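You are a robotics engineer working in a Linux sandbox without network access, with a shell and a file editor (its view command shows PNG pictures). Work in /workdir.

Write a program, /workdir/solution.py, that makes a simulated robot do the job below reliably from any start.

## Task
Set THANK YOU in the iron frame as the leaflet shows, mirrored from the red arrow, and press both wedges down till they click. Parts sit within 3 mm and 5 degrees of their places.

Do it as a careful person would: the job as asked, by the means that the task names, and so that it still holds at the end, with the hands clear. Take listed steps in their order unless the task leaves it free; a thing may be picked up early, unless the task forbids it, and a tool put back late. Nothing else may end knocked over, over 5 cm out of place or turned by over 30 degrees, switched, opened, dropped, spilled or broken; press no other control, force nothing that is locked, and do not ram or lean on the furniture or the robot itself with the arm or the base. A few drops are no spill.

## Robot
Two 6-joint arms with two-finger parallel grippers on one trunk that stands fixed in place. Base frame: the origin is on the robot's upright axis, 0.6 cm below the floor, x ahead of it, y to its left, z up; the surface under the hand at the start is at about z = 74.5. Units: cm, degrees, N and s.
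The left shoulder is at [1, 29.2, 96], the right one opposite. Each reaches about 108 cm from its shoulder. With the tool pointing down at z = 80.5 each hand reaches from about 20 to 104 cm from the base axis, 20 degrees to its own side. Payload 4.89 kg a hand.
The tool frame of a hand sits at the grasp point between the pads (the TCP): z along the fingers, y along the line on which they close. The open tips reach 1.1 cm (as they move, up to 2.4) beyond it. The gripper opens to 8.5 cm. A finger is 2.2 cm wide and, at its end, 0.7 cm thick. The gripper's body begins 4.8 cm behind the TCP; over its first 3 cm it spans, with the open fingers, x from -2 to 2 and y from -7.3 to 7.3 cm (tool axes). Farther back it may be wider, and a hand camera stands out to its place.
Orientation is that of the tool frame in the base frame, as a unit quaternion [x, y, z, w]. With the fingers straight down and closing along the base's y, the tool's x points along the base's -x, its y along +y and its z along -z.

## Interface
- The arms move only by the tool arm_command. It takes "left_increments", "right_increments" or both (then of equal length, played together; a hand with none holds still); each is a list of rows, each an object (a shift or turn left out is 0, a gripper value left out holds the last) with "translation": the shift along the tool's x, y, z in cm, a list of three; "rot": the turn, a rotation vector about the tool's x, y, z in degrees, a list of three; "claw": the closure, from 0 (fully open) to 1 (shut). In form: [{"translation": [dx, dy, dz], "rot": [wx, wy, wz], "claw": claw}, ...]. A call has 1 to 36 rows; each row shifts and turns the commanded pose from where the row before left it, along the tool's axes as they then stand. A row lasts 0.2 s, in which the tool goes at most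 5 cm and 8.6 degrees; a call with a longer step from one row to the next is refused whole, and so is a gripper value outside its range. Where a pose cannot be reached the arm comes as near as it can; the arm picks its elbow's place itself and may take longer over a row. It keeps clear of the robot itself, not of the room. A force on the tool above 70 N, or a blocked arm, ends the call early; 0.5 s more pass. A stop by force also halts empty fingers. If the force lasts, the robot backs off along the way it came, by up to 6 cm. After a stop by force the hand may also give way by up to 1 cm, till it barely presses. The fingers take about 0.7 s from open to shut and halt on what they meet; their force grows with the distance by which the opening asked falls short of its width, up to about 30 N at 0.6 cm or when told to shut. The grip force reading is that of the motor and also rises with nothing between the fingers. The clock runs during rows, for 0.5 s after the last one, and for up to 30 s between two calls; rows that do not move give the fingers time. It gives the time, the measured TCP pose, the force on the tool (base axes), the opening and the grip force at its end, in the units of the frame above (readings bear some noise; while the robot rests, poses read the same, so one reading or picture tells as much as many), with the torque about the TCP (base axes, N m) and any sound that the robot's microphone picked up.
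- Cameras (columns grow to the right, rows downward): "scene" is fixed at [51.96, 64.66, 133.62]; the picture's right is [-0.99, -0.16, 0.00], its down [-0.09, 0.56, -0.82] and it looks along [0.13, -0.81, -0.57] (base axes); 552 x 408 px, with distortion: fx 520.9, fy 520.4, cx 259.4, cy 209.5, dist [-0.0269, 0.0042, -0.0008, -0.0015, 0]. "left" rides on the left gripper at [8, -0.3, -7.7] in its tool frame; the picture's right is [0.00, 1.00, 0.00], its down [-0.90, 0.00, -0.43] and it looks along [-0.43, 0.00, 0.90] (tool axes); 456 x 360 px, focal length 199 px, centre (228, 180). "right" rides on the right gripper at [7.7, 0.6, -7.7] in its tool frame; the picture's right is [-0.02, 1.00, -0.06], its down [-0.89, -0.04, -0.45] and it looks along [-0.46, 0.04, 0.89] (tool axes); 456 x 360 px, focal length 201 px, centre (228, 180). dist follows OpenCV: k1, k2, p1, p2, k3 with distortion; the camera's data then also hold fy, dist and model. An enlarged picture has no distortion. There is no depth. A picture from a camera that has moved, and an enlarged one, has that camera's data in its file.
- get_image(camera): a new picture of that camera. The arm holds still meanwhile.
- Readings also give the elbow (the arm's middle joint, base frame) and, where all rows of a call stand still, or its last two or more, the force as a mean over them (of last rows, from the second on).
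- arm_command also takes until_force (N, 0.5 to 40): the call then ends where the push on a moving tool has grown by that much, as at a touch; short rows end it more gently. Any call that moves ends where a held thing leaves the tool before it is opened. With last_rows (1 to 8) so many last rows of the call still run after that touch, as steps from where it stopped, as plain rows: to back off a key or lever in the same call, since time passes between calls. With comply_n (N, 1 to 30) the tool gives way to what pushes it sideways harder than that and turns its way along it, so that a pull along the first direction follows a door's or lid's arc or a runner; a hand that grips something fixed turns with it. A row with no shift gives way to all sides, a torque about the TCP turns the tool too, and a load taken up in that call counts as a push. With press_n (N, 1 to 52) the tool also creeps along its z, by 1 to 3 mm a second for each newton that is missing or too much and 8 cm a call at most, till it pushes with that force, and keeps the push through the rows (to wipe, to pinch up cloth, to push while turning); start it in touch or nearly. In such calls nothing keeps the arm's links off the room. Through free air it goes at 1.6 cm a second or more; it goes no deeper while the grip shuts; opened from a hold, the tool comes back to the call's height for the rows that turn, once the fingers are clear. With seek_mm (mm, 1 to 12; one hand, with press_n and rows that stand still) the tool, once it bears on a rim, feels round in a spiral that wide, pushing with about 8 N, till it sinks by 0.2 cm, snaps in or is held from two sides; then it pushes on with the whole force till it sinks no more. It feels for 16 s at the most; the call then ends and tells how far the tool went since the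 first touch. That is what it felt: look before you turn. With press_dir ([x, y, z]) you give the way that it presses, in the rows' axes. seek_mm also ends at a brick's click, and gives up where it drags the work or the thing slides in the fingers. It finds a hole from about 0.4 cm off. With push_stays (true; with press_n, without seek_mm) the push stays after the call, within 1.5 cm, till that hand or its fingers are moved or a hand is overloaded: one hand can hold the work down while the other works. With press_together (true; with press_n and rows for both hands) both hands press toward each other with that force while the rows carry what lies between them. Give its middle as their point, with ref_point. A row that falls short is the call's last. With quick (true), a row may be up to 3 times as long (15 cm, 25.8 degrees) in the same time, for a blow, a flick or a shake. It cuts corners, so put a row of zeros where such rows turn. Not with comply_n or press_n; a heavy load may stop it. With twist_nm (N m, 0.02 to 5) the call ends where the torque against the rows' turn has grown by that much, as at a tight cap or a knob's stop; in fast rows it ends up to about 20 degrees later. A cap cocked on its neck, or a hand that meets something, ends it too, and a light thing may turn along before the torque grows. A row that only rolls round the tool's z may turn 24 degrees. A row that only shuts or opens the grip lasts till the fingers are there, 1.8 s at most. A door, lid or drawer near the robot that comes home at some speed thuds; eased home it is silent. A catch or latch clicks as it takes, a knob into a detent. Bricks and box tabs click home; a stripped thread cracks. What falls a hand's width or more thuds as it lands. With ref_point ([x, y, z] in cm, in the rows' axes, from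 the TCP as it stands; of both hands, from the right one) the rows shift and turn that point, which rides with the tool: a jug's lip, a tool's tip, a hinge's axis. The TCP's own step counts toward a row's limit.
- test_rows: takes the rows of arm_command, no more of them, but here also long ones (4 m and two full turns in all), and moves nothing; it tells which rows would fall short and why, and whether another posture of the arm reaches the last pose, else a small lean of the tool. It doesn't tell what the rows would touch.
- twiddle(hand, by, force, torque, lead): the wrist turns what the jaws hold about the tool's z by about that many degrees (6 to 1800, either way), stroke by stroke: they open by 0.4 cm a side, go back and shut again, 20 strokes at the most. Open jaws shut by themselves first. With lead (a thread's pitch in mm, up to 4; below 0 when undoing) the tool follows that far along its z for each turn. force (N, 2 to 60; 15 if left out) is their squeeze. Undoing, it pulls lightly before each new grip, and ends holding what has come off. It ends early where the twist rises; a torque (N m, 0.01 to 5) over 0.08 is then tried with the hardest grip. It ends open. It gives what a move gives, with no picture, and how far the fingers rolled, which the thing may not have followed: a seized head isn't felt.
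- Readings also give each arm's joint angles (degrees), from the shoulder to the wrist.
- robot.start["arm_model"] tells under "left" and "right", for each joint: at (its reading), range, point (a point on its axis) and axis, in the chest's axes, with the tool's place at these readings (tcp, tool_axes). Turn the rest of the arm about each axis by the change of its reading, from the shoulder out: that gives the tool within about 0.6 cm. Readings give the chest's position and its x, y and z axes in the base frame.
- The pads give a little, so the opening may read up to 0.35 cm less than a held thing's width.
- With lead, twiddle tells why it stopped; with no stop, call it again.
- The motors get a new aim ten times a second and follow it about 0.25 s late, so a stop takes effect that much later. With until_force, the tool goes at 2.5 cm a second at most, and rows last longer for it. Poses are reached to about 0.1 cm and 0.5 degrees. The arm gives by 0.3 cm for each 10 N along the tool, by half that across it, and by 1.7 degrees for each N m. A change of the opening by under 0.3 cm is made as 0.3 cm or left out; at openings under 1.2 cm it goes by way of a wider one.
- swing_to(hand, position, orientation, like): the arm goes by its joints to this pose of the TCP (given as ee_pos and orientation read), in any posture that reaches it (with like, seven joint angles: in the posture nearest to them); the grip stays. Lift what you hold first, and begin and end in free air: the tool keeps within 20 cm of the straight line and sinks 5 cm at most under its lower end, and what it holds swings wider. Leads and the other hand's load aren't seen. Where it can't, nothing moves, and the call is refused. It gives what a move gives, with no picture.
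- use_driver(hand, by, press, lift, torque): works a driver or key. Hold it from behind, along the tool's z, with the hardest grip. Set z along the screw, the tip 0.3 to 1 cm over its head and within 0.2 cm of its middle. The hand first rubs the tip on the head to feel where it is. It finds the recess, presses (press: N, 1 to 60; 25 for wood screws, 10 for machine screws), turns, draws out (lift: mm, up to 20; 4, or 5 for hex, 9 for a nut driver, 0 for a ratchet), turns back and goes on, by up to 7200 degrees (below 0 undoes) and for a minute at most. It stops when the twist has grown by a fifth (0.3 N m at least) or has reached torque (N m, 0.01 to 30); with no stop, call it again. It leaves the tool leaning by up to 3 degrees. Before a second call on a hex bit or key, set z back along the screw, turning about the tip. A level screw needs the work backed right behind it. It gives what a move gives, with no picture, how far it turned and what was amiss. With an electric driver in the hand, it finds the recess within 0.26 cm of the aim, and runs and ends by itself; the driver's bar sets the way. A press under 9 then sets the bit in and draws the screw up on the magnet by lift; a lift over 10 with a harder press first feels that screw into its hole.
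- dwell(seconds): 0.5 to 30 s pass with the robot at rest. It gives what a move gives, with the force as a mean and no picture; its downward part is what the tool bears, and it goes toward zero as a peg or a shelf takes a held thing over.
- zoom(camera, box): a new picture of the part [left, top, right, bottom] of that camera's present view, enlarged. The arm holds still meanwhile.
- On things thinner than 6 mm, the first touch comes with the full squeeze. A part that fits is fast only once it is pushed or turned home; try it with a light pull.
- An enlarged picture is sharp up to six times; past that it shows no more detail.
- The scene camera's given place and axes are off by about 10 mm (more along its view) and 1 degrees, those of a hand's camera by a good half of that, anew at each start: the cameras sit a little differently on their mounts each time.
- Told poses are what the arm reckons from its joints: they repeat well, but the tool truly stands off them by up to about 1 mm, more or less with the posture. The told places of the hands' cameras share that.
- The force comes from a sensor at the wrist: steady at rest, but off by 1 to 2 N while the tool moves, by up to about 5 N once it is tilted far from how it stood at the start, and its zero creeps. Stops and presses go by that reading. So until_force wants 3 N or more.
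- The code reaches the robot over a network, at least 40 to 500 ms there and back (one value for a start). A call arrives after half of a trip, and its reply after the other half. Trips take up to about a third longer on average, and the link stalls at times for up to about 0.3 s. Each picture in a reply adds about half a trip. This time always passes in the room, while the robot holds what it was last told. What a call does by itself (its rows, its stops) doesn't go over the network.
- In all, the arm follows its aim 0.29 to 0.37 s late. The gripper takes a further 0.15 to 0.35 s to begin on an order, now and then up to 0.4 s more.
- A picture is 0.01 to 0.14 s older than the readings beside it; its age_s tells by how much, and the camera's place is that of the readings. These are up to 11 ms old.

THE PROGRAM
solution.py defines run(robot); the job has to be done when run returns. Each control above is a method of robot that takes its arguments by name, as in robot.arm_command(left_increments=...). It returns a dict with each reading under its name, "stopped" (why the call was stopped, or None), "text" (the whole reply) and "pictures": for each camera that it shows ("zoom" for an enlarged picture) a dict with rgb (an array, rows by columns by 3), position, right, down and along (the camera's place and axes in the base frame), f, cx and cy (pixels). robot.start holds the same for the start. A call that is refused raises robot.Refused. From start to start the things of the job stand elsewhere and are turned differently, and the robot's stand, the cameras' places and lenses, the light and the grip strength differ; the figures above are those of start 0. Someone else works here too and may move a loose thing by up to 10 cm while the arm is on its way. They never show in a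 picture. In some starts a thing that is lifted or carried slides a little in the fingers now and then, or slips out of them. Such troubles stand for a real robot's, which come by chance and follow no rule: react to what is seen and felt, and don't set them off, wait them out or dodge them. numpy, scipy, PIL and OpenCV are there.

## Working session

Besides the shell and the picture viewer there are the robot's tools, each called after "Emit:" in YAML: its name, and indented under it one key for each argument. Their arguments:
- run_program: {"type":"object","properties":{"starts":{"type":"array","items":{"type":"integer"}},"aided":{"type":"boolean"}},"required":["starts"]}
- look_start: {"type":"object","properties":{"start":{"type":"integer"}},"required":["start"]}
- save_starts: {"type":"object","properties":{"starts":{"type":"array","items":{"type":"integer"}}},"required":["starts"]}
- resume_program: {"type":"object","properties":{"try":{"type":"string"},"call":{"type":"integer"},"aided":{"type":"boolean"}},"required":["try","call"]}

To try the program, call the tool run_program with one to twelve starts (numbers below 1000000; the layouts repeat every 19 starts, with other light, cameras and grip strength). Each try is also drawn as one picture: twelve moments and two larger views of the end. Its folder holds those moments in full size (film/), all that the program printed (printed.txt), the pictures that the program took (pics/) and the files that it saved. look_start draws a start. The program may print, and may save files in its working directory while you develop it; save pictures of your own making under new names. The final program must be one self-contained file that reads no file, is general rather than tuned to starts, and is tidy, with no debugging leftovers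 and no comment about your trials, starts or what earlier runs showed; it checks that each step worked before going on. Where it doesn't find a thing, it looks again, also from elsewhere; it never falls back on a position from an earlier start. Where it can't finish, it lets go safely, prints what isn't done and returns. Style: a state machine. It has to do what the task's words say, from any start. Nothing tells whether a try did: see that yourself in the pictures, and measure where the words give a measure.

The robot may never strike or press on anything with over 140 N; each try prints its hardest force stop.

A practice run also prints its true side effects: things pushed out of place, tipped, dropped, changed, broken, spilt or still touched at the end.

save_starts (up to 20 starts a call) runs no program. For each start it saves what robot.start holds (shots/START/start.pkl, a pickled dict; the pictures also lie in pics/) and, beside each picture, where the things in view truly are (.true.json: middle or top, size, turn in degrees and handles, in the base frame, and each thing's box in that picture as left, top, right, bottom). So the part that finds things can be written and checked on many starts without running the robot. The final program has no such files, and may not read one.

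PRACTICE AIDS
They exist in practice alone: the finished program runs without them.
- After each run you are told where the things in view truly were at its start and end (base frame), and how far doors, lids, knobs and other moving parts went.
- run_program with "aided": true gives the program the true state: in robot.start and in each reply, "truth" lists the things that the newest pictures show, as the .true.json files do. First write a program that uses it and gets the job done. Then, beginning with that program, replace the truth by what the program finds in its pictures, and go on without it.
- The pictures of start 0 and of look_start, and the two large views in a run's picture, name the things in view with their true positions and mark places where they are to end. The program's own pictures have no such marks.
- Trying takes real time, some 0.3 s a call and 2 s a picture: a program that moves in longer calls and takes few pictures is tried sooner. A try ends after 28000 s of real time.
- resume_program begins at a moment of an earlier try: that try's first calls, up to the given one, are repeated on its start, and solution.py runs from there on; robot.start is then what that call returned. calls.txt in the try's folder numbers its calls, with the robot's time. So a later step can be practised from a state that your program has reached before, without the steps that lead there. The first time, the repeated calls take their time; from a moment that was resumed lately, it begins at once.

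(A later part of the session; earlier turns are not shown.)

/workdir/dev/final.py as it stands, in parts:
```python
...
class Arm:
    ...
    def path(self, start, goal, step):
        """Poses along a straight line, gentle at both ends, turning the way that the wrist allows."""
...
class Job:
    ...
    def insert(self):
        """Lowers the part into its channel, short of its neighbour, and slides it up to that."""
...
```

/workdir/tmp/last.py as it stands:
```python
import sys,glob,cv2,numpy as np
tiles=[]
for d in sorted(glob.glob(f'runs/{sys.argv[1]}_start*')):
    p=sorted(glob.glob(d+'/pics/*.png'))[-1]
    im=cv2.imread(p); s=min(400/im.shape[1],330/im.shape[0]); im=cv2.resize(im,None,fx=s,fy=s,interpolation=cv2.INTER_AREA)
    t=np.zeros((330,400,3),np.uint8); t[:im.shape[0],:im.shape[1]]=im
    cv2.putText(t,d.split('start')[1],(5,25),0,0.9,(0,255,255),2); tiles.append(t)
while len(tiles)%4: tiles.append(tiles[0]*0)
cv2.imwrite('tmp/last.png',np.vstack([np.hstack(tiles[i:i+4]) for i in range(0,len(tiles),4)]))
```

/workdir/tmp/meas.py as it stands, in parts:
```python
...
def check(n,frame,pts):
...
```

Emit:
run_program:
  starts: [95,96,97,98,99,100,101,102,103]

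```text
start 95: the program ran to its end; ended at 687 s after 362 calls; force stops 0; side effects: none; picture: runs/045_start95/film.png
truly, at the start (base frame, cm): letter t block middle [56.1, -18.8, 76.6], turned 97.0 degrees; letter h block middle [65.9, 21.1, 76.6], turned 124.0 degrees; letter a block middle [69.8, -30.2, 76.6], turned -81.0 degrees; letter n block middle [55.2, 10.2, 76.6], turned -83.0 degrees; letter k block middle [80.1, -6.0, 76.6], turned -8.0 degrees; letter y block middle [70.6, -37.4, 76.6], turned 119.0 degrees; letter o block middle [80.9, -13.2, 76.6], turned -168.0 degrees; letter u block middle [81.0, -28.9, 76.6], turned 100.0 degrees; sprig block middle [58.6, 3.1, 76.6], turned -4.0 degrees; brass wedge middle [54.5, -7.6, 76.4], turned 112.0 degrees; brass wedge middle [82.6, -18.6, 76.4], turned 41.0 degrees; letter e block middle [68.2, -24.7, 76.6], turned -95.0 degrees; letter l block middle [77.9, 7.3, 76.5], turned -88.0 degrees; iron type frame middle [69.1, -8.5, 76.2], turned -93.0 degrees; green project board middle [68.6, -8.5, 74.9], turned -93.0 degrees
truly, at the end (base frame, cm): letter t block middle [71.7, -16.1, 77.1], turned -93.0 degrees; letter h block middle [71.8, -13.3, 77.1], turned 87.0 degrees; letter a block middle [72.0, -10.0, 77.1], turned -93.0 degrees; letter n block middle [72.2, -6.6, 77.1], turned -94.0 degrees; letter k block middle [72.4, -3.4, 77.1], turned -93.0 degrees; letter y block middle [65.8, -15.7, 77.1], turned -93.0 degrees; letter o block middle [66.0, -12.5, 77.1], turned 87.0 degrees; letter u block middle [66.2, -9.0, 77.1], turned -94.0 degrees; sprig block middle [66.5, -4.6, 77.1], turned -93.0 degrees; brass wedge middle [72.5, -0.9, 77.0], turned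 -93.0 degrees; brass wedge middle [66.7, -0.6, 77.0], turned -94.0 degrees
THANK YOU is set, and both wedges have clicked.

start 96: the program ran to its end; ended at 730 s after 381 calls; force stops 0; side effects: none; picture: runs/045_start96/film.png
truly, at the start (base frame, cm): letter t block middle [72.7, -23.0, 75.8], turned -119.0 degrees; letter h block middle [60.8, 10.8, 75.8], turned 107.0 degrees; letter a block middle [92.4, -12.6, 75.8], turned 111.0 degrees; letter n block middle [88.6, 24.0, 75.5], turned -16.0 degrees; letter k block middle [64.9, -1.0, 75.8], turned 37.0 degrees; letter y block middle [87.1, -6.3, 75.8], turned 84.0 degrees; letter o block middle [61.9, 23.7, 75.8], turned 106.0 degrees; letter u block middle [73.8, -15.3, 75.8], turned 154.0 degrees; sprig block middle [58.5, 34.9, 75.8], turned -46.0 degrees; brass wedge middle [80.9, -22.7, 75.7], turned 139.0 degrees; brass wedge middle [89.1, -23.5, 75.7], turned -34.0 degrees; letter l block middle [79.9, 25.6, 75.8], turned -71.0 degrees; iron type frame middle [76.2, 7.8, 75.4], turned -76.0 degrees; green project board middle [75.7, 7.7, 74.2], turned -76.0 degrees; letter e block middle [80.1, -8.1, 75.7], turned -78.0 degrees
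truly, at the end (base frame, cm): letter t block middle [80.8, 1.3, 76.3], turned -76.0 degrees; letter h block middle [80.1, 4.0, 76.3], turned 103.0 degrees; letter a block middle [79.4, 7.0, 76.3], turned -77.0 degrees; letter n block middle [78.6, 10.4, 76.3], turned -76.0 degrees; letter k block middle [77.8, 13.5, 76.3], turned -76.0 degrees; letter y block middle [75.1, 0.1, 76.3], turned -76.0 degrees; letter o block middle [74.4, 3.1, 76.3], turned 104.0 degrees; letter u block middle [73.7, 6.4, 76.3], turned -76.0 degrees; sprig block middle [72.6, 10.7, 76.3], turned -76.0 degrees; brass wedge middle [77.3, 15.8, 76.2], turned -77.0 degrees; brass wedge middle [71.7, 14.5, 76.2], turned -77.0 degrees
Setback in pick: the Y does not lie as it did
THANK YOU is set, and both wedges have clicked.

start 97: the program ran to its end; ended at 877 s after 468 calls; force stops 0; side effects: none; picture: runs/045_start97/film.png
truly, at the start (base frame, cm): letter t block middle [54.4, -5.3, 76.6], turned -65.0 degrees; letter h block middle [50.4, 5.5, 76.3], turned -75.0 degrees; letter a block middle [73.5, 23.8, 76.6], turned 44.0 degrees; letter n block middle [62.2, -24.0, 76.6], turned 111.0 degrees; letter k block middle [59.1, 28.7, 76.6], turned 15.0 degrees; letter y block middle [52.2, -19.8, 76.6], turned 43.0 degrees; letter o block middle [78.6, -18.8, 76.4], turned 144.0 degrees; letter u block middle [66.4, 32.9, 76.2], turned -93.0 degrees; sprig block middle [61.5, 17.1, 76.6], turned 96.0 degrees; brass wedge middle [80.0, -5.2, 76.3], turned 62.0 degrees; brass wedge middle [52.8, 2.1, 76.5], turned -10.0 degrees; letter e block middle [64.2, -17.8, 76.6], turned -98.0 degrees; iron type frame middle [65.7, -2.4, 76.2], turned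 -96.0 degrees; green project board middle [65.2, -2.3, 75.0], turned -96.0 degrees; letter l block middle [74.8, 12.3, 76.5], turned -91.0 degrees
truly, at the end (base frame, cm): letter t block middle [67.8, -9.7, 77.1], turned -95.0 degrees; letter h block middle [68.1, -7.1, 77.1], turned -95.0 degrees; letter a block middle [68.4, -4.0, 77.1], turned -95.0 degrees; letter n block middle [68.7, -0.8, 77.1], turned 85.0 degrees; letter k block middle [69.0, 2.3, 77.1], turned -95.0 degrees; letter y block middle [62.2, -9.1, 77.1], turned -96.0 degrees; letter o block middle [62.6, -6.0, 77.1], turned 84.0 degrees; letter u block middle [62.9, -2.8, 77.1], turned -96.0 degrees; sprig block middle [63.3, 1.4, 77.1], turned -96.0 degrees; brass wedge middle [63.7, 5.2, 77.0], turned 84.0 degrees; brass wedge middle [69.2, 4.7, 77.0], turned -96.0 degrees
Setback in pick: the A does not lie as it did
Setback in bring: stopped in row 8 (right hand): the held thing left the tool; the commanded pose is now the measured one
Setback in bring: stopped in row 7 (left hand): the held thing left the tool; the commanded pose is now the measured one
THANK YOU is set, and both wedges have clicked.

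start 98: the program ran to its end; ended at 756 s after 402 calls; force stops 0; side effects: none; picture: runs/045_start98/film.png
truly, at the start (base frame, cm): letter t block middle [78.0, -9.7, 75.7], turned -47.0 degrees; letter h block middle [47.3, -2.2, 75.8], turned 59.0 degrees; letter a block middle [77.9, -21.2, 75.5], turned 51.0 degrees; letter n block middle [75.5, 24.6, 75.1], turned 98.0 degrees; letter k block middle [48.0, -17.0, 75.6], turned 53.0 degrees; letter y block middle [52.5, 29.8, 75.9], turned -31.0 degrees; letter o block middle [66.7, -23.6, 75.1], turned 74.0 degrees; letter u block middle [74.0, 34.7, 75.6], turned 38.0 degrees; sprig block middle [57.6, 41.1, 75.9], turned -138.0 degrees; brass wedge middle [75.8, 16.7, 75.5], turned 125.0 degrees; brass wedge middle [54.6, -19.8, 75.8], turned -154.0 degrees; iron type frame middle [61.0, 13.1, 75.6], turned -84.0 degrees; green project board middle [60.6, 13.1, 74.4], turned -84.0 degrees; letter l block middle [67.1, 29.3, 76.0], turned -79.0 degrees; letter e block middle [62.5, -2.4, 76.0], turned -86.0 degrees; greeting leaflet middle [90.3, 15.9, 87.3], turned -84.0 degrees
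truly, at the end (base frame, cm): letter t block middle [64.3, 6.7, 76.4], turned -85.0 degrees; letter h block middle [64.0, 9.2, 76.4], turned 95.0 degrees; letter a block middle [63.8, 12.0, 76.4], turned -84.0 degrees; letter n block middle [63.5, 15.0, 76.4], turned 95.0 degrees; letter k block middle [63.2, 17.9, 76.4], turned -85.0 degrees; letter y block middle [59.1, 6.4, 76.4], turned -85.0 degrees; letter o block middle [58.8, 9.2, 76.4], turned -85.0 degrees; letter u block middle [58.6, 12.1, 76.4], turned -85.0 degrees; sprig block middle [58.2, 16.1, 76.4], turned -85.0 degrees; brass wedge middle [57.9, 19.6, 76.3], turned 95.0 degrees; brass wedge middle [63.0, 20.1, 76.3], turned 96.0 degrees
THANK YOU is set, and both wedges have clicked.

start 99: the program ran to its end; ended at 847 s after 415 calls; force stops 0; side effects: none; picture: runs/045_start99/film.png
truly, at the start (base frame, cm): letter t block middle [61.2, -29.5, 75.6], turned 116.0 degrees; letter h block middle [76.4, 35.4, 75.6], turned 178.0 degrees; letter a block middle [75.5, -31.1, 75.6], turned 136.0 degrees; letter n block middle [54.7, 5.3, 75.6], turned -97.0 degrees; letter k block middle [80.9, -1.7, 75.2], turned -34.0 degrees; letter y block middle [81.8, 14.6, 75.2], turned -100.0 degrees; letter o block middle [61.1, -20.2, 75.6], turned 45.0 degrees; letter u block middle [50.2, 14.5, 74.8], turned 129.0 degrees; sprig block middle [58.9, 30.7, 75.6], turned 161.0 degrees; brass wedge middle [52.5, -2.9, 75.5], turned 1.0 degrees; brass wedge middle [81.0, -8.7, 74.6], turned -25.0 degrees; letter e block middle [65.3, -11.4, 75.6], turned -95.0 degrees; iron type frame middle [66.2, 4.9, 75.2], turned -93.0 degrees; green project board middle [65.8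, 4.9, 74.1], turned -93.0 degrees; letter l block middle [74.7, 20.7, 75.6], turned -88.0 degrees
truly, at the end (base frame, cm): letter t block middle [68.5, -2.0, 76.1], turned -93.0 degrees; letter h block middle [68.7, 0.5, 76.1], turned 87.0 degrees; letter a block middle [68.9, 3.4, 76.1], turned -93.0 degrees; letter n block middle [69.0, 6.5, 76.1], turned -94.0 degrees; letter k block middle [69.2, 9.4, 76.1], turned -94.0 degrees; letter y block middle [63.2, -1.6, 76.1], turned -94.0 degrees; letter o block middle [63.4, 1.3, 76.1], turned -94.0 degrees; letter u block middle [63.6, 4.3, 76.1], turned -93.0 degrees; sprig block middle [63.9, 8.3, 76.1], turned -93.0 degrees; brass wedge middle [69.3, 11.6, 76.0], turned -93.0 degrees; brass wedge middle [64.1, 11.9, 76.0], turned -94.0 degrees
THANK YOU is set, and both wedges have clicked.

start 100: the program ran to its end; ended at 873 s after 383 calls; force stops 0; side effects: none; picture: runs/045_start100/film.png
truly, at the start (base frame, cm): letter t block middle [35.7, -68.8, 75.0], turned -60.0 degrees; letter h block middle [39.3, -63.2, 75.0], turned 5.0 degrees; letter a block middle [52.0, -15.8, 75.0], turned 122.0 degrees; letter n block middle [51.3, -60.9, 75.0], turned -53.0 degrees; letter k block middle [72.8, -24.7, 75.0], turned 127.0 degrees; letter y block middle [33.4, -61.4, 75.0], turned 12.0 degrees; letter o block middle [55.6, -55.1, 75.0], turned 158.0 degrees; letter u block middle [58.3, -14.0, 75.0], turned 56.0 degrees; sprig block middle [72.4, -17.1, 75.0], turned 24.0 degrees; brass wedge middle [34.5, -35.4, 74.0], turned -33.0 degrees; brass wedge middle [34.7, -50.2, 74.9], turned 88.0 degrees; letter l block middle [65.9, -30.2, 75.0], turned -116.0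 degrees; iron type frame middle [51.5, -39.8, 74.6], turned -121.0 degrees; green project board middle [51.1, -39.5, 73.5], turned -121.0 degrees
truly, at the end (base frame, cm): letter t block middle [50.3, -47.0, 75.5], turned -121.0 degrees; letter h block middle [51.6, -44.8, 75.5], turned -121.0 degrees; letter a block middle [53.1, -42.3, 75.5], turned -121.0 degrees; letter n block middle [54.8, -39.6, 75.5], turned -121.0 degrees; letter k block middle [56.3, -37.0, 75.5], turned -121.0 degrees; letter y block middle [45.8, -44.2, 75.5], turned -121.0 degrees; letter o block middle [47.3, -41.6, 75.5], turned -121.0 degrees; letter u block middle [48.9, -39.0, 75.5], turned -121.0 degrees; sprig block middle [50.9, -35.5, 75.5], turned -121.0 degrees; brass wedge middle [52.8, -32.3, 75.4], turned 58.0 degrees; brass wedge middle [57.4, -35.1, 75.4], turned -121.0 degrees; letter e block middle [43.5, -53.2, 74.9], turned -123.0 degrees; iron type frame middle [51.5, -39.8, 74.6], turned -121.0 degrees; green project board middle [51.1, -39.5, 73.5], turned -121.0 degrees
THANK YOU is set, and both wedges have clicked.

start 101: the program ran to its end; ended at 676 s after 341 calls; force stops 0; side effects: none; picture: runs/045_start101/film.png
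truly, at the start (base frame, cm): letter t block middle [83.6, -26.4, 74.7], turned 38.0 degrees; letter h block middle [50.4, 35.5, 75.3], turned -115.0 degrees; letter a block middle [62.5, 36.3, 75.4], turned 73.0 degrees; letter n block middle [52.8, 22.1, 75.2], turned 61.0 degrees; letter k block middle [58.5, 14.3, 75.4], turned -10.0 degrees; letter y block middle [55.2, 26.5, 75.4], turned -126.0 degrees; letter o block middle [61.4, -1.0, 75.4], turned 107.0 degrees; letter u block middle [81.0, 22.2, 75.4], turned -39.0 degrees; sprig block middle [60.1, 7.2, 75.4], turned 139.0 degrees; brass wedge middle [68.5, -14.3, 75.3], turned 26.0 degrees; brass wedge middle [86.1, -2.8, 75.3], turned -153.0 degrees; letter l block middle [76.4, 25.7, 75.5], turned -73.0 degrees; iron type frame middle [72.0, 9.0, 75.1], turned -78.0 degrees; green project board middle [71.6, 8.9, 73.9], turned -78.0 degrees; letter e block middle [75.3, -6.0, 75.4], turned -80.0 degrees; greeting leaflet middle [99.3, 15.6, 86.7], turned -79.0 degrees
truly, at the end (base frame, cm): letter t block middle [76.3, 2.6, 76.0], turned -78.0 degrees; letter h block middle [75.8, 5.2, 76.0], turned -78.0 degrees; letter a block middle [75.2, 8.2, 76.0], turned -78.0 degrees; letter n block middle [74.5, 11.5, 76.0], turned -78.0 degrees; letter k block middle [73.8, 14.5, 76.0], turned -78.0 degrees; letter y block middle [70.8, 1.5, 76.0], turned -78.0 degrees; letter o block middle [70.1, 4.5, 76.0], turned 102.0 degrees; letter u block middle [69.4, 7.7, 76.0], turned -78.0 degrees; sprig block middle [68.6, 11.9, 76.0], turned -78.0 degrees; brass wedge middle [73.3, 16.9, 75.8], turned -77.0 degrees; brass wedge middle [67.7, 15.7, 75.8], turned 102.0 degrees
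THANK YOU is set, and both wedges have clicked.

start 102: the program ran to its end; ended at 912 s after 402 calls; force stops 0; side effects: none; picture: runs/045_start102/film.png
truly, at the start (base frame, cm): letter t block middle [73.9, -33.2, 75.1], turned 73.0 degrees; letter h block middle [79.4, 3.8, 75.9], turned 12.0 degrees; letter a block middle [80.2, 33.9, 75.9], turned -17.0 degrees; letter n block middle [53.2, 15.8, 75.6], turned -167.0 degrees; letter k block middle [85.1, -19.3, 75.5], turned 164.0 degrees; letter y block middle [72.2, 29.2, 75.9], turned 130.0 degrees; letter o block middle [60.5, -26.3, 75.9], turned 2.0 degrees; letter u block middle [77.3, 38.8, 75.5], turned -71.0 degrees; sprig block middle [65.1, 28.4, 75.9], turned -175.0 degrees; brass wedge middle [80.8, -3.6, 75.7], turned 141.0 degrees; brass wedge middle [74.4, -26.6, 75.7], turned 172.0 degrees; letter l block middle [77.0, 19.3, 75.8], turned -85.0 degrees; letter e block middle [69.5, -11.4, 75.8], turned -92.0 degrees; iron type frame middle [69.4, 3.9, 75.5], turned -90.0 degrees; green project board middle [68.9, 3.9, 74.2], turned -90.0 degrees
truly, at the end (base frame, cm): letter t block middle [72.4, -3.5, 76.4], turned -90.0 degrees; letter h block middle [72.3, -0.7, 76.4], turned -90.0 degrees; letter a block middle [72.4, 2.5, 76.4], turned -90.0 degrees; letter n block middle [72.4, 5.9, 76.4], turned 90.0 degrees; letter k block middle [72.4, 9.1, 76.4], turned -90.0 degrees; letter y block middle [66.5, -3.4, 76.4], turned -90.0 degrees; letter o block middle [66.5, -0.2, 76.4], turned -90.0 degrees; letter u block middle [66.5, 3.1, 76.4], turned -90.0 degrees; sprig block middle [66.5, 7.7, 76.4], turned -90.0 degrees; brass wedge middle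 [66.5, 11.6, 76.3], turned 91.0 degrees; brass wedge middle [72.3, 11.6, 76.3], turned 90.0 degrees
Setback in bring: stopped in row 8 (right hand): the held thing left the tool; the commanded pose is now the measured one
Setback in check_seat: the Y does not seem to sit in its place
THANK YOU is set, and both wedges have clicked.

start 103: the program ran to its end; ended at 725 s after 393 calls; force stops 0; side effects: none; picture: runs/045_start103/film.png
truly, at the start (base frame, cm): letter t block middle [77.9, 29.6, 75.9], turned 77.0 degrees; letter h block middle [62.7, 1.4, 75.9], turned 98.0 degrees; letter a block middle [56.4, -12.0, 75.9], turned -175.0 degrees; letter n block middle [53.0, -21.2, 75.9], turned -174.0 degrees; letter k block middle [72.8, -26.6, 75.9], turned 153.0 degrees; letter y block middle [62.8, -26.4, 75.9], turned -116.0 degrees; letter o block middle [73.1, 23.6, 75.9], turned -147.0 degrees; letter u block middle [90.9, 5.4, 75.8], turned 36.0 degrees; sprig block middle [72.3, 32.0, 75.9], turned 101.0 degrees; brass wedge middle [82.1, -16.0, 75.8], turned -7.0 degrees; brass wedge middle [77.3, -37.9, 75.5], turned 24.0 degrees; letter e block middle [70.1, -16.0, 75.9], turned -106.0 degrees; iron type frame middle [73.9, -1.1, 75.6], turned -104.0 degrees
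truly, at the end (base frame, cm): letter t block middle [74.9, -8.6, 76.4], turned -104.0 degrees; letter h block middle [75.5, -6.0, 76.4], turned -104.0 degrees; letter a block middle [76.3, -3.1, 76.4], turned -104.0 degrees; letter n block middle [77.1, 0.0, 76.4], turned 76.0 degrees; letter k block middle [77.8, 3.0, 76.4], turned -104.0 degrees; letter y block middle [69.5, -7.1, 76.4], turned -104.0 degrees; letter o block middle [70.2, -4.2, 76.4], turned 76.0 degrees; letter u block middle [71.1, -1.1, 76.4], turned -104.0 degrees; sprig block middle [72.1, 3.0, 76.4], turned -104.0 degrees; brass wedge middle [78.4, 5.3, 76.3], turned -105.0 degrees; brass wedge middle [73.0, 6.6, 76.3], turned 76.0 degrees
Setback in pick: the T does not lie as it did
THANK YOU is set, and both wedges have clicked.
```

```bash
cd /workdir && cmp solution.py dev/versions/v045.py && echo same && ls -d runs/04[5-9]* && cat tmp/seq.py && grep -n -i "left the tool\|thud" runs/045_start102/calls.txt | cut -c1-220; ls runs/045_start102/pics | grep png | wc -l; sed -n 1,3p runs/045_start102/calls.txt | cut -c1-200
```

```text
same
runs/045_start100
runs/045_start101
runs/045_start102
runs/045_start103
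runs/045_start95
runs/045_start96
runs/045_start97
runs/045_start98
runs/045_start99
import json,glob,cv2,sys,numpy as np
d='runs/'+sys.argv[1]; a,b=map(int,sys.argv[2:4])
calls=[l.split() for l in open(d+'/calls.txt')]
zs=[int(c[0]) for c in calls if c[3]=='zoom']
tiles=[]
for n,p in zip(zs,sorted(glob.glob(d+'/pics/*_zoom.png'))):
    if a<=n<=b:
        im=cv2.imread(p); s=min(200/im.shape[1],160/im.shape[0]); im=cv2.resize(im,None,fx=s,fy=s,interpolation=cv2.INTER_AREA)
        t=np.zeros((160,200,3),np.uint8); t[:im.shape[0],:im.shape[1]]=im
        cv2.putText(t,str(n),(3,16),0,0.55,(0,255,255),2); tiles.append(t)
while len(tiles)%8: tiles.append(tiles[0]*0)
cv2.imwrite(sys.argv[4],np.vstack([np.hstack(tiles[i:i+8]) for i in range(0,len(tiles),8)]))
133
1 3.2 s arm_command
2 5.5 s arm_command
3 5.8 s zoom
```

Emit:
run_program:
  starts: [104,105,106,107,108,109,110,111,112,113]

```text
start 104: the program ran to its end; ended at 824 s after 401 calls; force stops 0; side effects: none; picture: runs/046_start104/film.png
truly, at the start (base frame, cm): letter t block middle [54.4, -12.2, 76.0], turned 178.0 degrees; letter h block middle [51.0, -18.8, 76.0], turned 146.0 degrees; letter a block middle [53.2, 36.3, 76.0], turned 38.0 degrees; letter n block middle [45.5, 11.1, 75.6], turned 160.0 degrees; letter k block middle [72.4, 17.0, 76.0], turned 168.0 degrees; letter y block middle [45.4, 31.3, 75.6], turned -167.0 degrees; letter o block middle [69.7, -19.0, 76.0], turned -27.0 degrees; letter u block middle [76.2, -10.3, 76.0], turned -86.0 degrees; sprig block middle [56.2, 46.3, 75.7], turned -17.0 degrees; brass wedge middle [63.9, -12.0, 75.9], turned -129.0 degrees; brass wedge middle [76.7, -17.2, 75.9], turned 63.0 degrees; letter l block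 middle [69.3, 26.4, 76.0], turned -83.0 degrees; iron type frame middle [62.4, 10.2, 75.6], turned -88.0 degrees; green project board middle [61.9, 10.2, 74.5], turned -88.0 degrees; letter e block middle [63.0, -5.7, 76.0], turned -90.0 degrees; greeting leaflet middle [88.9, 15.4, 87.4], turned -86.0 degrees
truly, at the end (base frame, cm): letter t block middle [65.3, 3.6, 76.4], turned -88.0 degrees; letter h block middle [65.1, 6.1, 76.4], turned 92.0 degrees; letter a block middle [65.0, 9.0, 76.4], turned -88.0 degrees; letter n block middle [64.9, 12.2, 76.4], turned -88.0 degrees; letter k block middle [64.9, 15.0, 76.4], turned -87.0 degrees; letter y block middle [60.0, 3.5, 76.4], turned -88.0 degrees; letter o block middle [59.9, 6.4, 76.4], turned -88.0 degrees; letter u block middle [59.8, 9.4, 76.4], turned -87.0 degrees; sprig block middle [59.6, 13.4, 76.4], turned -87.0 degrees; brass wedge middle [64.7, 17.2, 76.3], turned -87.0 degrees; brass wedge middle [59.5, 17.0, 76.3], turned -87.0 degrees
Setback in bring: stopped in row 5 (right hand): the held thing left the tool; the commanded pose is now the measured one
Setback in bring: stopped in row 7 (left hand): the held thing left the tool; the commanded pose is now the measured one
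THANK YOU is set, and both wedges have clicked.

start 105: the program ran to its end; ended at 738 s after 347 calls; force stops 0; side effects: none; picture: runs/046_start105/film.png
truly, at the start (base frame, cm): letter t block middle [51.9, 8.4, 75.1], turned 178.0 degrees; letter h block middle [66.1, 41.1, 75.9], turned -40.0 degrees; letter a block middle [51.0, 15.7, 75.5], turned -11.0 degrees; letter n block middle [65.8, 33.5, 75.9], turned 93.0 degrees; letter k block middle [57.1, -8.5, 75.9], turned 107.0 degrees; letter y block middle [56.2, 3.9, 75.9], turned -40.0 degrees; letter o block middle [83.8, -12.3, 75.9], turned 51.0 degrees; letter u block middle [61.1, 47.4, 75.9], turned -165.0 degrees; sprig block middle [54.6, 38.4, 75.9], turned 6.0 degrees; brass wedge middle [78.9, 2.5, 75.8], turned 158.0 degrees; brass wedge middle [76.7, -14.7, 75.8], turned 93.0 degrees; letter l block middle [74.1, 32.3, 76.0], turned -80.0 degrees; iron type frame middle [67.9, 15.4, 75.5], turned -85.0 degrees; green project board middle [67.4, 15.3, 74.3], turned -85.0 degrees; letter e block middle [69.5, -0.8, 75.9], turned -87.0 degrees; greeting leaflet middle [95.4, 20.2, 87.2], turned -85.0 degrees
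truly, at the end (base frame, cm): letter t block middle [71.2, 8.8, 76.4], turned -85.0 degrees; letter h block middle [71.0, 11.3, 76.4], turned -85.0 degrees; letter a block middle [70.7, 14.3, 76.4], turned -84.0 degrees; letter n block middle [70.5, 17.5, 76.4], turned 96.0 degrees; letter k block middle [70.1, 20.4, 76.4], turned -84.0 degrees; letter y block middle [65.8, 8.4, 76.4], turned -85.0 degrees; letter o block middle [65.6, 11.4, 76.4], turned -85.0 degrees; letter u block middle [65.3, 14.4, 76.4], turned -85.0 degrees; sprig block middle [64.9, 18.5, 76.4], turned -85.0 degrees; brass wedge middle [70.0, 22.7, 76.3], turned 96.0 degrees; brass wedge middle [64.6, 22.2, 76.3], turned -85.0 degrees
THANK YOU is set, and both wedges have clicked.

start 106: the program ran to its end; ended at 739 s after 359 calls; force stops 0; side effects: none; picture: runs/046_start106/film.png
truly, at the start (base frame, cm): letter t block middle [61.0, 10.8, 75.2], turned 110.0 degrees; letter h block middle [75.8, -24.4, 75.2], turned -47.0 degrees; letter a block middle [64.1, 22.6, 75.2], turned 101.0 degrees; letter n block middle [74.0, 30.0, 75.2], turned 99.0 degrees; letter k block middle [83.9, 7.9, 75.2], turned 156.0 degrees; letter y block middle [61.6, -3.5, 75.2], turned -172.0 degrees; letter o block middle [85.6, -27.5, 75.2], turned -82.0 degrees; letter u block middle [85.1, 17.8, 75.2], turned 89.0 degrees; sprig block middle [65.4, 35.7, 75.2], turned -155.0 degrees; brass wedge middle [85.2, -15.3, 75.1], turned -34.0 degrees; brass wedge middle [65.1, -20.0, 75.1], turned 58.0 degrees; letter l block middle [79.9, 21.2, 75.3], turned -81.0 degrees; letter e block middle [74.8, -11.4, 75.1], turned -88.0 degrees; iron type frame middle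 [73.6, 4.6, 74.8], turned -86.0 degrees; green project board middle [73.2, 4.6, 73.7], turned -86.0 degrees
truly, at the end (base frame, cm): letter t block middle [76.9, -2.1, 75.7], turned -86.0 degrees; letter h block middle [76.7, 0.5, 75.7], turned -86.0 degrees; letter a block middle [76.5, 3.5, 75.7], turned -86.0 degrees; letter n block middle [76.3, 6.7, 75.7], turned 94.0 degrees; letter k block middle [76.0, 9.7, 75.7], turned -86.0 degrees; letter y block middle [71.5, -2.4, 75.7], turned -86.0 degrees; letter o block middle [71.2, 0.6, 75.7], turned -86.0 degrees; letter u block middle [71.0, 3.7, 75.7], turned -86.0 degrees; sprig block middle [70.7, 7.9, 75.7], turned -86.0 degrees; brass wedge middle [70.4, 11.6, 75.6], turned -85.0 degrees; brass wedge middle [75.9, 12.0, 75.6], turned 94.0 degrees
THANK YOU is set, and both wedges have clicked.

start 107: the program ran to its end; ended at 949 s after 433 calls; force stops 0; side effects: none; picture: runs/046_start107/film.png
truly, at the start (base frame, cm): letter t block middle [58.3, 3.8, 75.7], turned -16.0 degrees; letter h block middle [75.7, -1.5, 75.7], turned 4.0 degrees; letter a block middle [81.4, 6.8, 75.7], turned 63.0 degrees; letter n block middle [53.2, -49.1, 75.7], turned -156.0 degrees; letter k block middle [57.9, -5.1, 75.7], turned -157.0 degrees; letter y block middle [52.9, -42.3, 75.7], turned -135.0 degrees; letter o block middle [70.3, -58.9, 75.0], turned -179.0 degrees; letter u block middle [82.8, -16.4, 75.6], turned 136.0 degrees; sprig block middle [50.3, -20.0, 75.6], turned -74.0 degrees; brass wedge middle [80.0, -33.9, 74.7], turned 1.0 degrees; brass wedge middle [78.8, -26.6, 75.6], turned 9.0 degrees; letter e block middle [62.9, -35.0, 75.9], turned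 -106.0 degrees; iron type frame middle [66.7, -19.9, 75.4], turned -104.0 degrees; green project board middle [66.3, -19.8, 74.2], turned -104.0 degrees; letter l block middle [78.1, -6.7, 75.9], turned -99.0 degrees
truly, at the end (base frame, cm): letter t block middle [67.7, -27.0, 76.2], turned -104.0 degrees; letter h block middle [68.3, -24.6, 76.2], turned -104.0 degrees; letter a block middle [69.1, -21.8, 76.2], turned -104.0 degrees; letter n block middle [69.8, -18.8, 76.2], turned 76.0 degrees; letter k block middle [70.5, -15.9, 76.2], turned -104.0 degrees; letter y block middle [62.6, -25.6, 76.2], turned -104.0 degrees; letter o block middle [63.3, -22.8, 76.2], turned 76.0 degrees; letter u block middle [64.0, -19.9, 76.2], turned -104.0 degrees; sprig block middle [65.1, -16.1, 76.2], turned -104.0 degrees; brass wedge middle [65.9, -12.5, 76.1], turned -104.0 degrees; brass wedge middle [71.0, -13.8, 76.1], turned -104.0 degrees
Setback in bring: stopped in row 9 (right hand): the held thing left the tool; the commanded pose is now the measured one
THANK YOU is set, and both wedges have clicked.

start 108: the program ran to its end; ended at 727 s after 404 calls; force stops 0; side effects: none; picture: runs/046_start108/film.png
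truly, at the start (base frame, cm): letter t block middle [48.3, -8.9, 75.2], turned -115.0 degrees; letter h block middle [72.5, -6.3, 75.2], turned -45.0 degrees; letter a block middle [65.7, 42.7, 75.2], turned -164.0 degrees; letter n block middle [58.1, 28.6, 75.2], turned -159.0 degrees; letter k block middle [74.3, 16.7, 74.9], turned 63.0 degrees; letter y block middle [57.8, 48.0, 75.2], turned 56.0 degrees; letter o block middle [75.3, 4.6, 74.9], turned 58.0 degrees; letter u block middle [71.2, 31.0, 75.2], turned 142.0 degrees; sprig block middle [42.6, 28.3, 75.2], turned -101.0 degrees; brass wedge middle [52.3, -16.4, 75.1], turned 164.0 degrees; brass wedge middle [58.0, -8.0, 75.1], turned -142.0 degrees; letter e block middle [60.0, -3.0, 75.2], turned -88.0 degrees; iron type frame middle [58.8, 13.3, 74.8], turned -86.0 degrees; green project board middle [58.3, 13.2, 73.6], turned -86.0 degrees; letter l block middle [65.4, 30.2, 75.1], turned -81.0 degrees
truly, at the end (base frame, cm): letter t block middle [62.2, 6.1, 75.8], turned -86.0 degrees; letter h block middle [62.1, 8.8, 75.8], turned -86.0 degrees; letter a block middle [61.9, 12.1, 75.8], turned -86.0 degrees; letter n block middle [61.6, 15.5, 75.8], turned 94.0 degrees; letter k block middle [61.4, 18.7, 75.8], turned -86.0 degrees; letter y block middle [56.4, 5.7, 75.8], turned -86.0 degrees; letter o block middle [56.2, 9.0, 75.8], turned -85.0 degrees; letter u block middle [56.0, 12.4, 75.8], turned -86.0 degrees; sprig block middle [55.6, 16.8, 75.8], turned -86.0 degrees; brass wedge middle [55.4, 20.7, 75.6], turned 95.0 degrees; brass wedge middle [61.2, 21.2, 75.6], turned 93.0 degrees; beech feed block middle [51.7, 86.4, 75.9], turned -79.0 degrees
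Setback in pick: the T does not lie as it did
Setback in pick: the wedge does not lie as it did
THANK YOU is set, and both wedges have clicked.

start 109: the program ran to its end; ended at 884 s after 402 calls; force stops 0; side effects: none; picture: runs/046_start109/film.png
truly, at the start (base frame, cm): letter t block middle [86.0, 0.5, 76.4], turned -157.0 degrees; letter h block middle [88.7, -16.9, 76.4], turned 48.0 degrees; letter a block middle [80.1, -31.6, 76.3], turned -41.0 degrees; letter n block middle [93.2, -23.9, 76.4], turned 151.0 degrees; letter k block middle [56.5, 32.0, 76.4], turned 129.0 degrees; letter y block middle [66.9, -14.5, 76.4], turned -13.0 degrees; letter o block middle [62.5, 14.3, 76.4], turned -160.0 degrees; letter u block middle [54.0, 13.5, 76.1], turned 59.0 degrees; sprig block middle [61.3, 3.8, 76.4], turned 104.0 degrees; brass wedge middle [71.4, -20.4, 76.3], turned 153.0 degrees; brass wedge middle [74.1, -34.7, 75.6], turned 85.0 degrees; letter e block middle [77.4, -12.8, 76.4], turned -78.0 degrees; letter l block middle [77.7, 19.2, 76.3], turned -71.0 degrees; iron type frame middle [73.8, 2.3, 76.1], turned -76.0 degrees; green project board middle [73.3, 2.2, 74.8], turned -76.0 degrees
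truly, at the end (base frame, cm): letter t block middle [78.5, -4.4, 77.0], turned -77.0 degrees; letter h block middle [77.9, -1.6, 77.0], turned -77.0 degrees; letter a block middle [77.1, 1.5, 77.0], turned -77.0 degrees; letter n block middle [76.3, 4.9, 77.0], turned 103.0 degrees; letter k block middle [75.5, 8.1, 77.0], turned -76.0 degrees; letter y block middle [72.7, -5.6, 77.0], turned -77.0 degrees; letter o block middle [71.9, -2.5, 77.0], turned 104.0 degrees; letter u block middle [71.2, 0.9, 77.0], turned -76.0 degrees; sprig block middle [70.1, 5.3, 77.0], turned -76.0 degrees; brass wedge middle [69.1, 9.2, 76.9], turned 104.0 degrees; brass wedge middle [74.9, 10.6, 76.9], turned -78.0 degrees
Setback in bring: stopped in row 5 (left hand): the held thing left the tool; the commanded pose is now the measured one
THANK YOU is set, and both wedges have clicked.

start 110: the program ran to its end; ended at 672 s after 359 calls; force stops 0; side effects: none; picture: runs/046_start110/film.png
truly, at the start (base frame, cm): letter t block middle [46.3, -8.7, 75.3], turned -134.0 degrees; letter h block middle [43.9, 29.8, 75.3], turned 111.0 degrees; letter a block middle [74.5, -25.1, 75.3], turned 68.0 degrees; letter n block middle [72.4, 15.9, 75.6], turned 65.0 degrees; letter k block middle [45.5, 16.2, 75.5], turned -124.0 degrees; letter y block middle [75.6, 27.2, 74.8], turned 108.0 degrees; letter o block middle [71.3, -4.9, 75.6], turned -99.0 degrees; letter u block middle [48.0, 21.4, 75.6], turned 157.0 degrees; sprig block middle [47.8, 37.1, 75.6], turned -139.0 degrees; brass wedge middle [53.0, -17.1, 75.5], turned -9.0 degrees; brass wedge middle [77.0, -12.5, 75.1], turned -53.0 degrees; letter l block middle [67.4,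 24.9, 75.6], turned -82.0 degrees; letter e block middle [61.6, -6.5, 75.6], turned -89.0 degrees; greeting leaflet middle [90.1, 10.5, 86.9], turned -87.0 degrees; iron type frame middle [60.8, 9.1, 75.2], turned -87.0 degrees; green project board middle [60.3, 9.0, 74.0], turned -87.0 degrees
truly, at the end (base frame, cm): letter t block middle [63.9, 2.1, 76.1], turned -87.0 degrees; letter h block middle [63.8, 4.7, 76.1], turned -87.0 degrees; letter a block middle [63.6, 7.8, 76.1], turned -87.0 degrees; letter n block middle [63.5, 11.0, 76.1], turned -87.0 degrees; letter k block middle [63.3, 14.1, 76.1], turned -88.0 degrees; letter y block middle [58.4, 1.9, 76.1], turned -87.0 degrees; letter o block middle [58.2, 5.0, 76.1], turned -87.0 degrees; letter u block middle [58.1, 8.2, 76.1], turned -87.0 degrees; sprig block middle [57.8, 12.4, 76.1], turned -87.0 degrees; brass wedge middle [63.2, 16.5, 76.0], turned -88.0 degrees; brass wedge middle [57.7, 16.2, 76.0], turned -88.0 degrees
THANK YOU is set, and both wedges have clicked.

start 111: the program ran to its end; ended at 832 s after 400 calls; force stops 0; side effects: none; picture: runs/046_start111/film.png
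truly, at the start (base frame, cm): letter t block middle [93.9, -12.1, 76.2], turned 59.0 degrees; letter h block middle [84.9, 46.6, 76.6], turned 137.0 degrees; letter a block middle [62.6, -6.3, 76.5], turned 140.0 degrees; letter n block middle [58.7, 42.6, 76.4], turned -50.0 degrees; letter k block middle [79.4, -20.3, 76.3], turned -146.0 degrees; letter y block middle [58.8, 33.1, 76.3], turned 155.0 degrees; letter o block middle [87.2, 13.6, 76.6], turned 120.0 degrees; letter u block middle [76.9, 51.6, 76.4], turned -55.0 degrees; sprig block middle [64.2, 18.8, 76.6], turned -166.0 degrees; brass wedge middle [86.5, 19.2, 76.5], turned 89.0 degrees; brass wedge middle [86.4, -5.3, 76.5], turned 145.0 degrees; letter e block middle [77.3, 0.0, 76.6], turned -88.0 degrees; iron type frame middle [76.3, 15.8, 76.2], turned -86.0 degrees; green project board middle [75.8, 15.8, 75.0], turned -86.0 degrees
truly, at the end (base frame, cm): letter t block middle [79.6, 8.9, 77.1], turned -86.0 degrees; letter h block middle [79.3, 11.6, 77.1], turned 94.0 degrees; letter a block middle [79.2, 14.7, 77.1], turned -87.0 degrees; letter n block middle [78.9, 18.0, 77.1], turned -86.0 degrees; letter k block middle [78.8, 21.1, 77.1], turned -86.0 degrees; letter y block middle [74.0, 8.7, 77.1], turned -86.0 degrees; letter o block middle [73.7, 11.7, 77.1], turned 94.0 degrees; letter u block middle [73.6, 15.0, 77.1], turned -86.0 degrees; sprig block middle [73.2, 19.2, 77.1], turned -86.0 degrees; brass wedge middle [78.6, 23.4, 77.0], turned 94.0 degrees; brass wedge middle [73.0, 23.0, 77.0], turned 94.0 degrees
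Setback in pick: the K does not lie as it did
THANK YOU is set, and both wedges have clicked.

start 112: the program ran to its end; ended at 788 s after 381 calls; force stops 0; side effects: none; picture: runs/046_start112/film.png
truly, at the start (base frame, cm): letter t block middle [67.0, -43.7, 76.7], turned -49.0 degrees; letter h block middle [58.8, -24.7, 76.7], turned -21.0 degrees; letter a block middle [56.8, -18.6, 76.7], turned 19.0 degrees; letter n block middle [72.8, 20.7, 75.9], turned 114.0 degrees; letter k block middle [83.4, -6.3, 76.7], turned -140.0 degrees; letter y block middle [73.5, -38.2, 76.7], turned -81.0 degrees; letter o block middle [84.6, 0.4, 76.7], turned -68.0 degrees; letter u block middle [81.4, 10.5, 76.7], turned -43.0 degrees; sprig block middle [62.4, 16.2, 76.7], turned -159.0 degrees; brass wedge middle [80.1, -41.3, 76.6], turned 4.0 degrees; brass wedge middle [52.8, -46.0, 76.6], turned 84.0 degrees; letter e block middle [68.0, -31.5, 76.6], turned -100.0 degrees; iron type frame middle [70.1, -16.0, 76.3], turned -98.0 degrees; green project board middle [69.6, -16.0, 75.1], turned -98.0 degrees; greeting leaflet middle [96.6, -24.3, 88.0], turned -98.0 degrees; letter l block middle [79.9, -1.7, 76.6], turned -93.0 degrees
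truly, at the end (base frame, cm): letter t block middle [72.1, -23.9, 77.2], turned -98.0 degrees; letter h block middle [72.4, -21.1, 77.2], turned -98.0 degrees; letter a block middle [72.9, -17.9, 77.2], turned -98.0 degrees; letter n block middle [73.4, -14.4, 77.2], turned 82.0 degrees; letter k block middle [73.8, -11.2, 77.2], turned -98.0 degrees; letter y block middle [66.3, -23.0, 77.2], turned -98.0 degrees; letter o block middle [66.7, -19.8, 77.2], turned -98.0 degrees; letter u block middle [67.1, -16.4, 77.2], turned -98.0 degrees; sprig block middle [67.8, -11.9, 77.2], turned -98.0 degrees; brass wedge middle [68.3, -8.0, 77.1], turned -97.0 degrees; brass wedge middle [74.1, -8.8, 77.1], turned -99.0 degrees
THANK YOU is set, and both wedges have clicked.

start 113: the program ran to its end; ended at 747 s after 406 calls; force stops 0; side effects: none; picture: runs/046_start113/film.png
truly, at the start (base frame, cm): letter t block middle [53.7, -37.6, 75.7], turned 111.0 degrees; letter h block middle [91.3, -5.3, 75.4], turned 13.0 degrees; letter a block middle [52.0, -45.3, 75.7], turned 103.0 degrees; letter n block middle [77.7, -58.4, 75.7], turned -95.0 degrees; letter k block middle [63.4, -1.3, 75.7], turned -47.0 degrees; letter y block middle [74.5, 8.7, 75.7], turned -99.0 degrees; letter o block middle [63.9, -46.7, 75.7], turned 7.0 degrees; letter u block middle [59.3, -53.7, 75.7], turned -51.0 degrees; sprig block middle [60.1, -14.3, 75.7], turned -54.0 degrees; brass wedge middle [85.9, -22.1, 75.6], turned -29.0 degrees; brass wedge middle [80.5, -40.8, 75.6], turned -105.0 degrees; letter e block middle [68.0, -40.4, 75.6], turned -104.0 degrees; iron type frame middle [71.4, -24.3, 75.3], turned -102.0 degrees; green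 project board middle [71.0, -24.2, 74.1], turned -102.0 degrees; letter l block middle [82.5, -9.9, 75.6], turned -97.0 degrees
truly, at the end (base frame, cm): letter t block middle [72.7, -31.9, 76.2], turned -102.0 degrees; letter h block middle [73.3, -29.3, 76.2], turned -102.0 degrees; letter a block middle [73.9, -26.3, 76.2], turned -102.0 degrees; letter n block middle [74.6, -23.1, 76.2], turned -102.0 degrees; letter k block middle [75.3, -20.1, 76.2], turned -103.0 degrees; letter y block middle [67.2, -30.6, 76.2], turned -102.0 degrees; letter o block middle [67.9, -27.6, 76.2], turned -102.0 degrees; letter u block middle [68.6, -24.5, 76.2], turned -102.0 degrees; sprig block middle [69.4, -20.3, 76.2], turned -102.0 degrees; brass wedge middle [70.3, -16.6, 76.1], turned -102.0 degrees; brass wedge middle [75.7, -17.7, 76.1], turned 78.0 degrees
Setback in bring: stopped in row 8 (right hand): the held thing left the tool; the commanded pose is now the measured one
Setback in pick: stopped in row 6 (right hand): the held thing left the tool; the commanded pose is now the measured one
THANK YOU is set, and both wedges have clicked.
```

```bash
cd /workdir && cat > tmp/m46.py <<'EOF'
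import sys; sys.path.insert(0,'tmp')
from meas import check
check(95,(69.1,-8.5,-93),[71.7,-16.1,71.8,-13.3,72.0,-10.0,72.2,-6.6,72.4,-3.4,65.8,-15.7,66.0,-12.5,66.2,-9.0,66.5,-4.6,72.5,-0.9,66.7,-0.6])
check(96,(76.2,7.8,-76),[80.8,1.3,80.1,4.0,79.4,7.0,78.6,10.4,77.8,13.5,75.1,0.1,74.4,3.1,73.7,6.4,72.6,10.7,77.3,15.8,71.7,14.5])
check(97,(65.7,-2.4,-96),[67.8,-9.7,68.1,-7.1,68.4,-4.0,68.7,-0.8,69.0,2.3,62.2,-9.1,62.6,-6.0,62.9,-2.8,63.3,1.4,63.7,5.2,69.2,4.7])
check(98,(61.0,13.1,-84),[64.3,6.7,64.0,9.2,63.8,12.0,63.5,15.0,63.2,17.9,59.1,6.4,58.8,9.2,58.6,12.1,58.2,16.1,57.9,19.6,63.0,20.1])
check(99,(66.2,4.9,-93),[68.5,-2.0,68.7,0.5,68.9,3.4,69.0,6.5,69.2,9.4,63.2,-1.6,63.4,1.3,63.6,4.3,63.9,8.3,69.3,11.6,64.1,11.9])
check(100,(51.5,-39.8,-121),[50.3,-47.0,51.6,-44.8,53.1,-42.3,54.8,-39.6,56.3,-37.0,45.8,-44.2,47.3,-41.6,48.9,-39.0,50.9,-35.5,52.8,-32.3,57.4,-35.1])
check(101,(72.0,9.0,-78),[76.3,2.6,75.8,5.2,75.2,8.2,74.5,11.5,73.8,14.5,70.8,1.5,70.1,4.5,69.4,7.7,68.6,11.9,73.3,16.9,67.7,15.7])
check(102,(69.4,3.9,-90),[72.4,-3.5,72.3,-0.7,72.4,2.5,72.4,5.9,72.4,9.1,66.5,-3.4,66.5,-0.2,66.5,3.1,66.5,7.7,66.5,11.6,72.3,11.6])
check(103,(73.9,-1.1,-104),[74.9,-8.6,75.5,-6.0,76.3,-3.1,77.1,0.0,77.8,3.0,69.5,-7.1,70.2,-4.2,71.1,-1.1,72.1,3.0,78.4,5.3,73.0,6.6])
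check(104,(62.4,10.2,-88),[65.3,3.6,65.1,6.1,65.0,9.0,64.9,12.2,64.9,15.0,60.0,3.5,59.9,6.4,59.8,9.4,59.6,13.4,64.7,17.2,59.5,17.0])
check(105,(67.9,15.4,-85),[71.2,8.8,71.0,11.3,70.7,14.3,70.5,17.5,70.1,20.4,65.8,8.4,65.6,11.4,65.3,14.4,64.9,18.5,70.0,22.7,64.6,22.2])
check(106,(73.6,4.6,-86),[76.9,-2.1,76.7,0.5,76.5,3.5,76.3,6.7,76.0,9.7,71.5,-2.4,71.2,0.6,71.0,3.7,70.7,7.9,70.4,11.6,75.9,12.0])
check(107,(66.7,-19.9,-104),[67.7,-27.0,68.3,-24.6,69.1,-21.8,69.8,-18.8,70.5,-15.9,62.6,-25.6,63.3,-22.8,64.0,-19.9,65.1,-16.1,65.9,-12.5,71.0,-13.8])
check(108,(58.8,13.3,-86),[62.2,6.1,62.1,8.8,61.9,12.1,61.6,15.5,61.4,18.7,56.4,5.7,56.2,9.0,56.0,12.4,55.6,16.8,55.4,20.7,61.2,21.2])
check(109,(73.8,2.3,-76),[78.5,-4.4,77.9,-1.6,77.1,1.5,76.3,4.9,75.5,8.1,72.7,-5.6,71.9,-2.5,71.2,0.9,70.1,5.3,69.1,9.2,74.9,10.6])
check(110,(60.8,9.1,-87),[63.9,2.1,63.8,4.7,63.6,7.8,63.5,11.0,63.3,14.1,58.4,1.9,58.2,5.0,58.1,8.2,57.8,12.4,63.2,16.5,57.7,16.2])
check(111,(76.3,15.8,-86),[79.6,8.9,79.3,11.6,79.2,14.7,78.9,18.0,78.8,21.1,74.0,8.7,73.7,11.7,73.6,15.0,73.2,19.2,78.6,23.4,73.0,23.0])
check(112,(70.1,-16.0,-98),[72.1,-23.9,72.4,-21.1,72.9,-17.9,73.4,-14.4,73.8,-11.2,66.3,-23.0,66.7,-19.8,67.1,-16.4,67.8,-11.9,68.3,-8.0,74.1,-8.8])
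check(113,(71.4,-24.3,-102),[72.7,-31.9,73.3,-29.3,73.9,-26.3,74.6,-23.1,75.3,-20.1,67.2,-30.6,67.9,-27.6,68.6,-24.5,69.4,-20.3,70.3,-16.6,75.7,-17.7])
EOF
python3 tmp/m46.py; python3 tmp/last.py '04[56]'; grep -c "left the tool" runs/04[56]_*/printed.txt | grep -v ":0"; grep -c "does not lie" runs/04[56]_*/printed.txt | grep -v ":0"; python3 tmp/seq.py 045_start102 200 290 tmp/b.png
```

```text
95 scale 1.070 worst mm 1.4 mean shift [-0.1  0.6] worst w/o shift 0.8
96 scale 1.050 worst mm 1.7 mean shift [0.6 0.5] worst w/o shift 1.2
97 scale 1.017 worst mm 1.0 mean shift [0.  0.3] worst w/o shift 1.2
98 scale 0.942 worst mm 2.0 mean shift [0.8 0.7] worst w/o shift 1.3
99 scale 0.960 worst mm 2.0 mean shift [0.8 0.9] worst w/o shift 1.1
100 scale 0.976 worst mm 0.8 mean shift [-0.1 -0.1] worst w/o shift 0.8
101 scale 1.031 worst mm 1.6 mean shift [0.4 0.8] worst w/o shift 0.8
102 scale 1.064 worst mm 1.0 mean shift [0.1 0.3] worst w/o shift 0.9
103 scale 1.007 worst mm 1.1 mean shift [0.2 0.2] worst w/o shift 0.9
104 scale 0.957 worst mm 1.0 mean shift [ 0.2 -0.3] worst w/o shift 1.1
105 scale 0.982 worst mm 1.2 mean shift [0.5 0.1] worst w/o shift 0.9
106 scale 0.995 worst mm 1.5 mean shift [-0.   0.8] worst w/o shift 0.8
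107 scale 0.959 worst mm 1.9 mean shift [-0.2  0.8] worst w/o shift 1.4
108 scale 1.065 worst mm 1.0 mean shift [0.4 0.3] worst w/o shift 0.8
109 scale 1.082 worst mm 1.7 mean shift [0.6 0.5] worst w/o shift 1.1
110 scale 1.011 worst mm 1.8 mean shift [ 1.1 -0.1] worst w/o shift 0.8
111 scale 1.020 worst mm 1.1 mean shift [-0.4 -0.1] worst w/o shift 1.0
112 scale 1.074 worst mm 1.8 mean shift [0.7 0.8] worst w/o shift 0.9
113 scale 1.019 worst mm 1.8 mean shift [0.7 0.7] worst w/o shift 0.8
runs/045_start102/printed.txt:1
runs/045_start97/printed.txt:2
runs/046_start104/printed.txt:2
runs/046_start107/printed.txt:1
runs/046_start109/printed.txt:1
runs/046_start113/printed.txt:2
runs/045_start103/printed.txt:1
runs/045_start96/printed.txt:1
runs/045_start97/printed.txt:1
runs/046_start108/printed.txt:2
runs/046_start111/printed.txt:1
```

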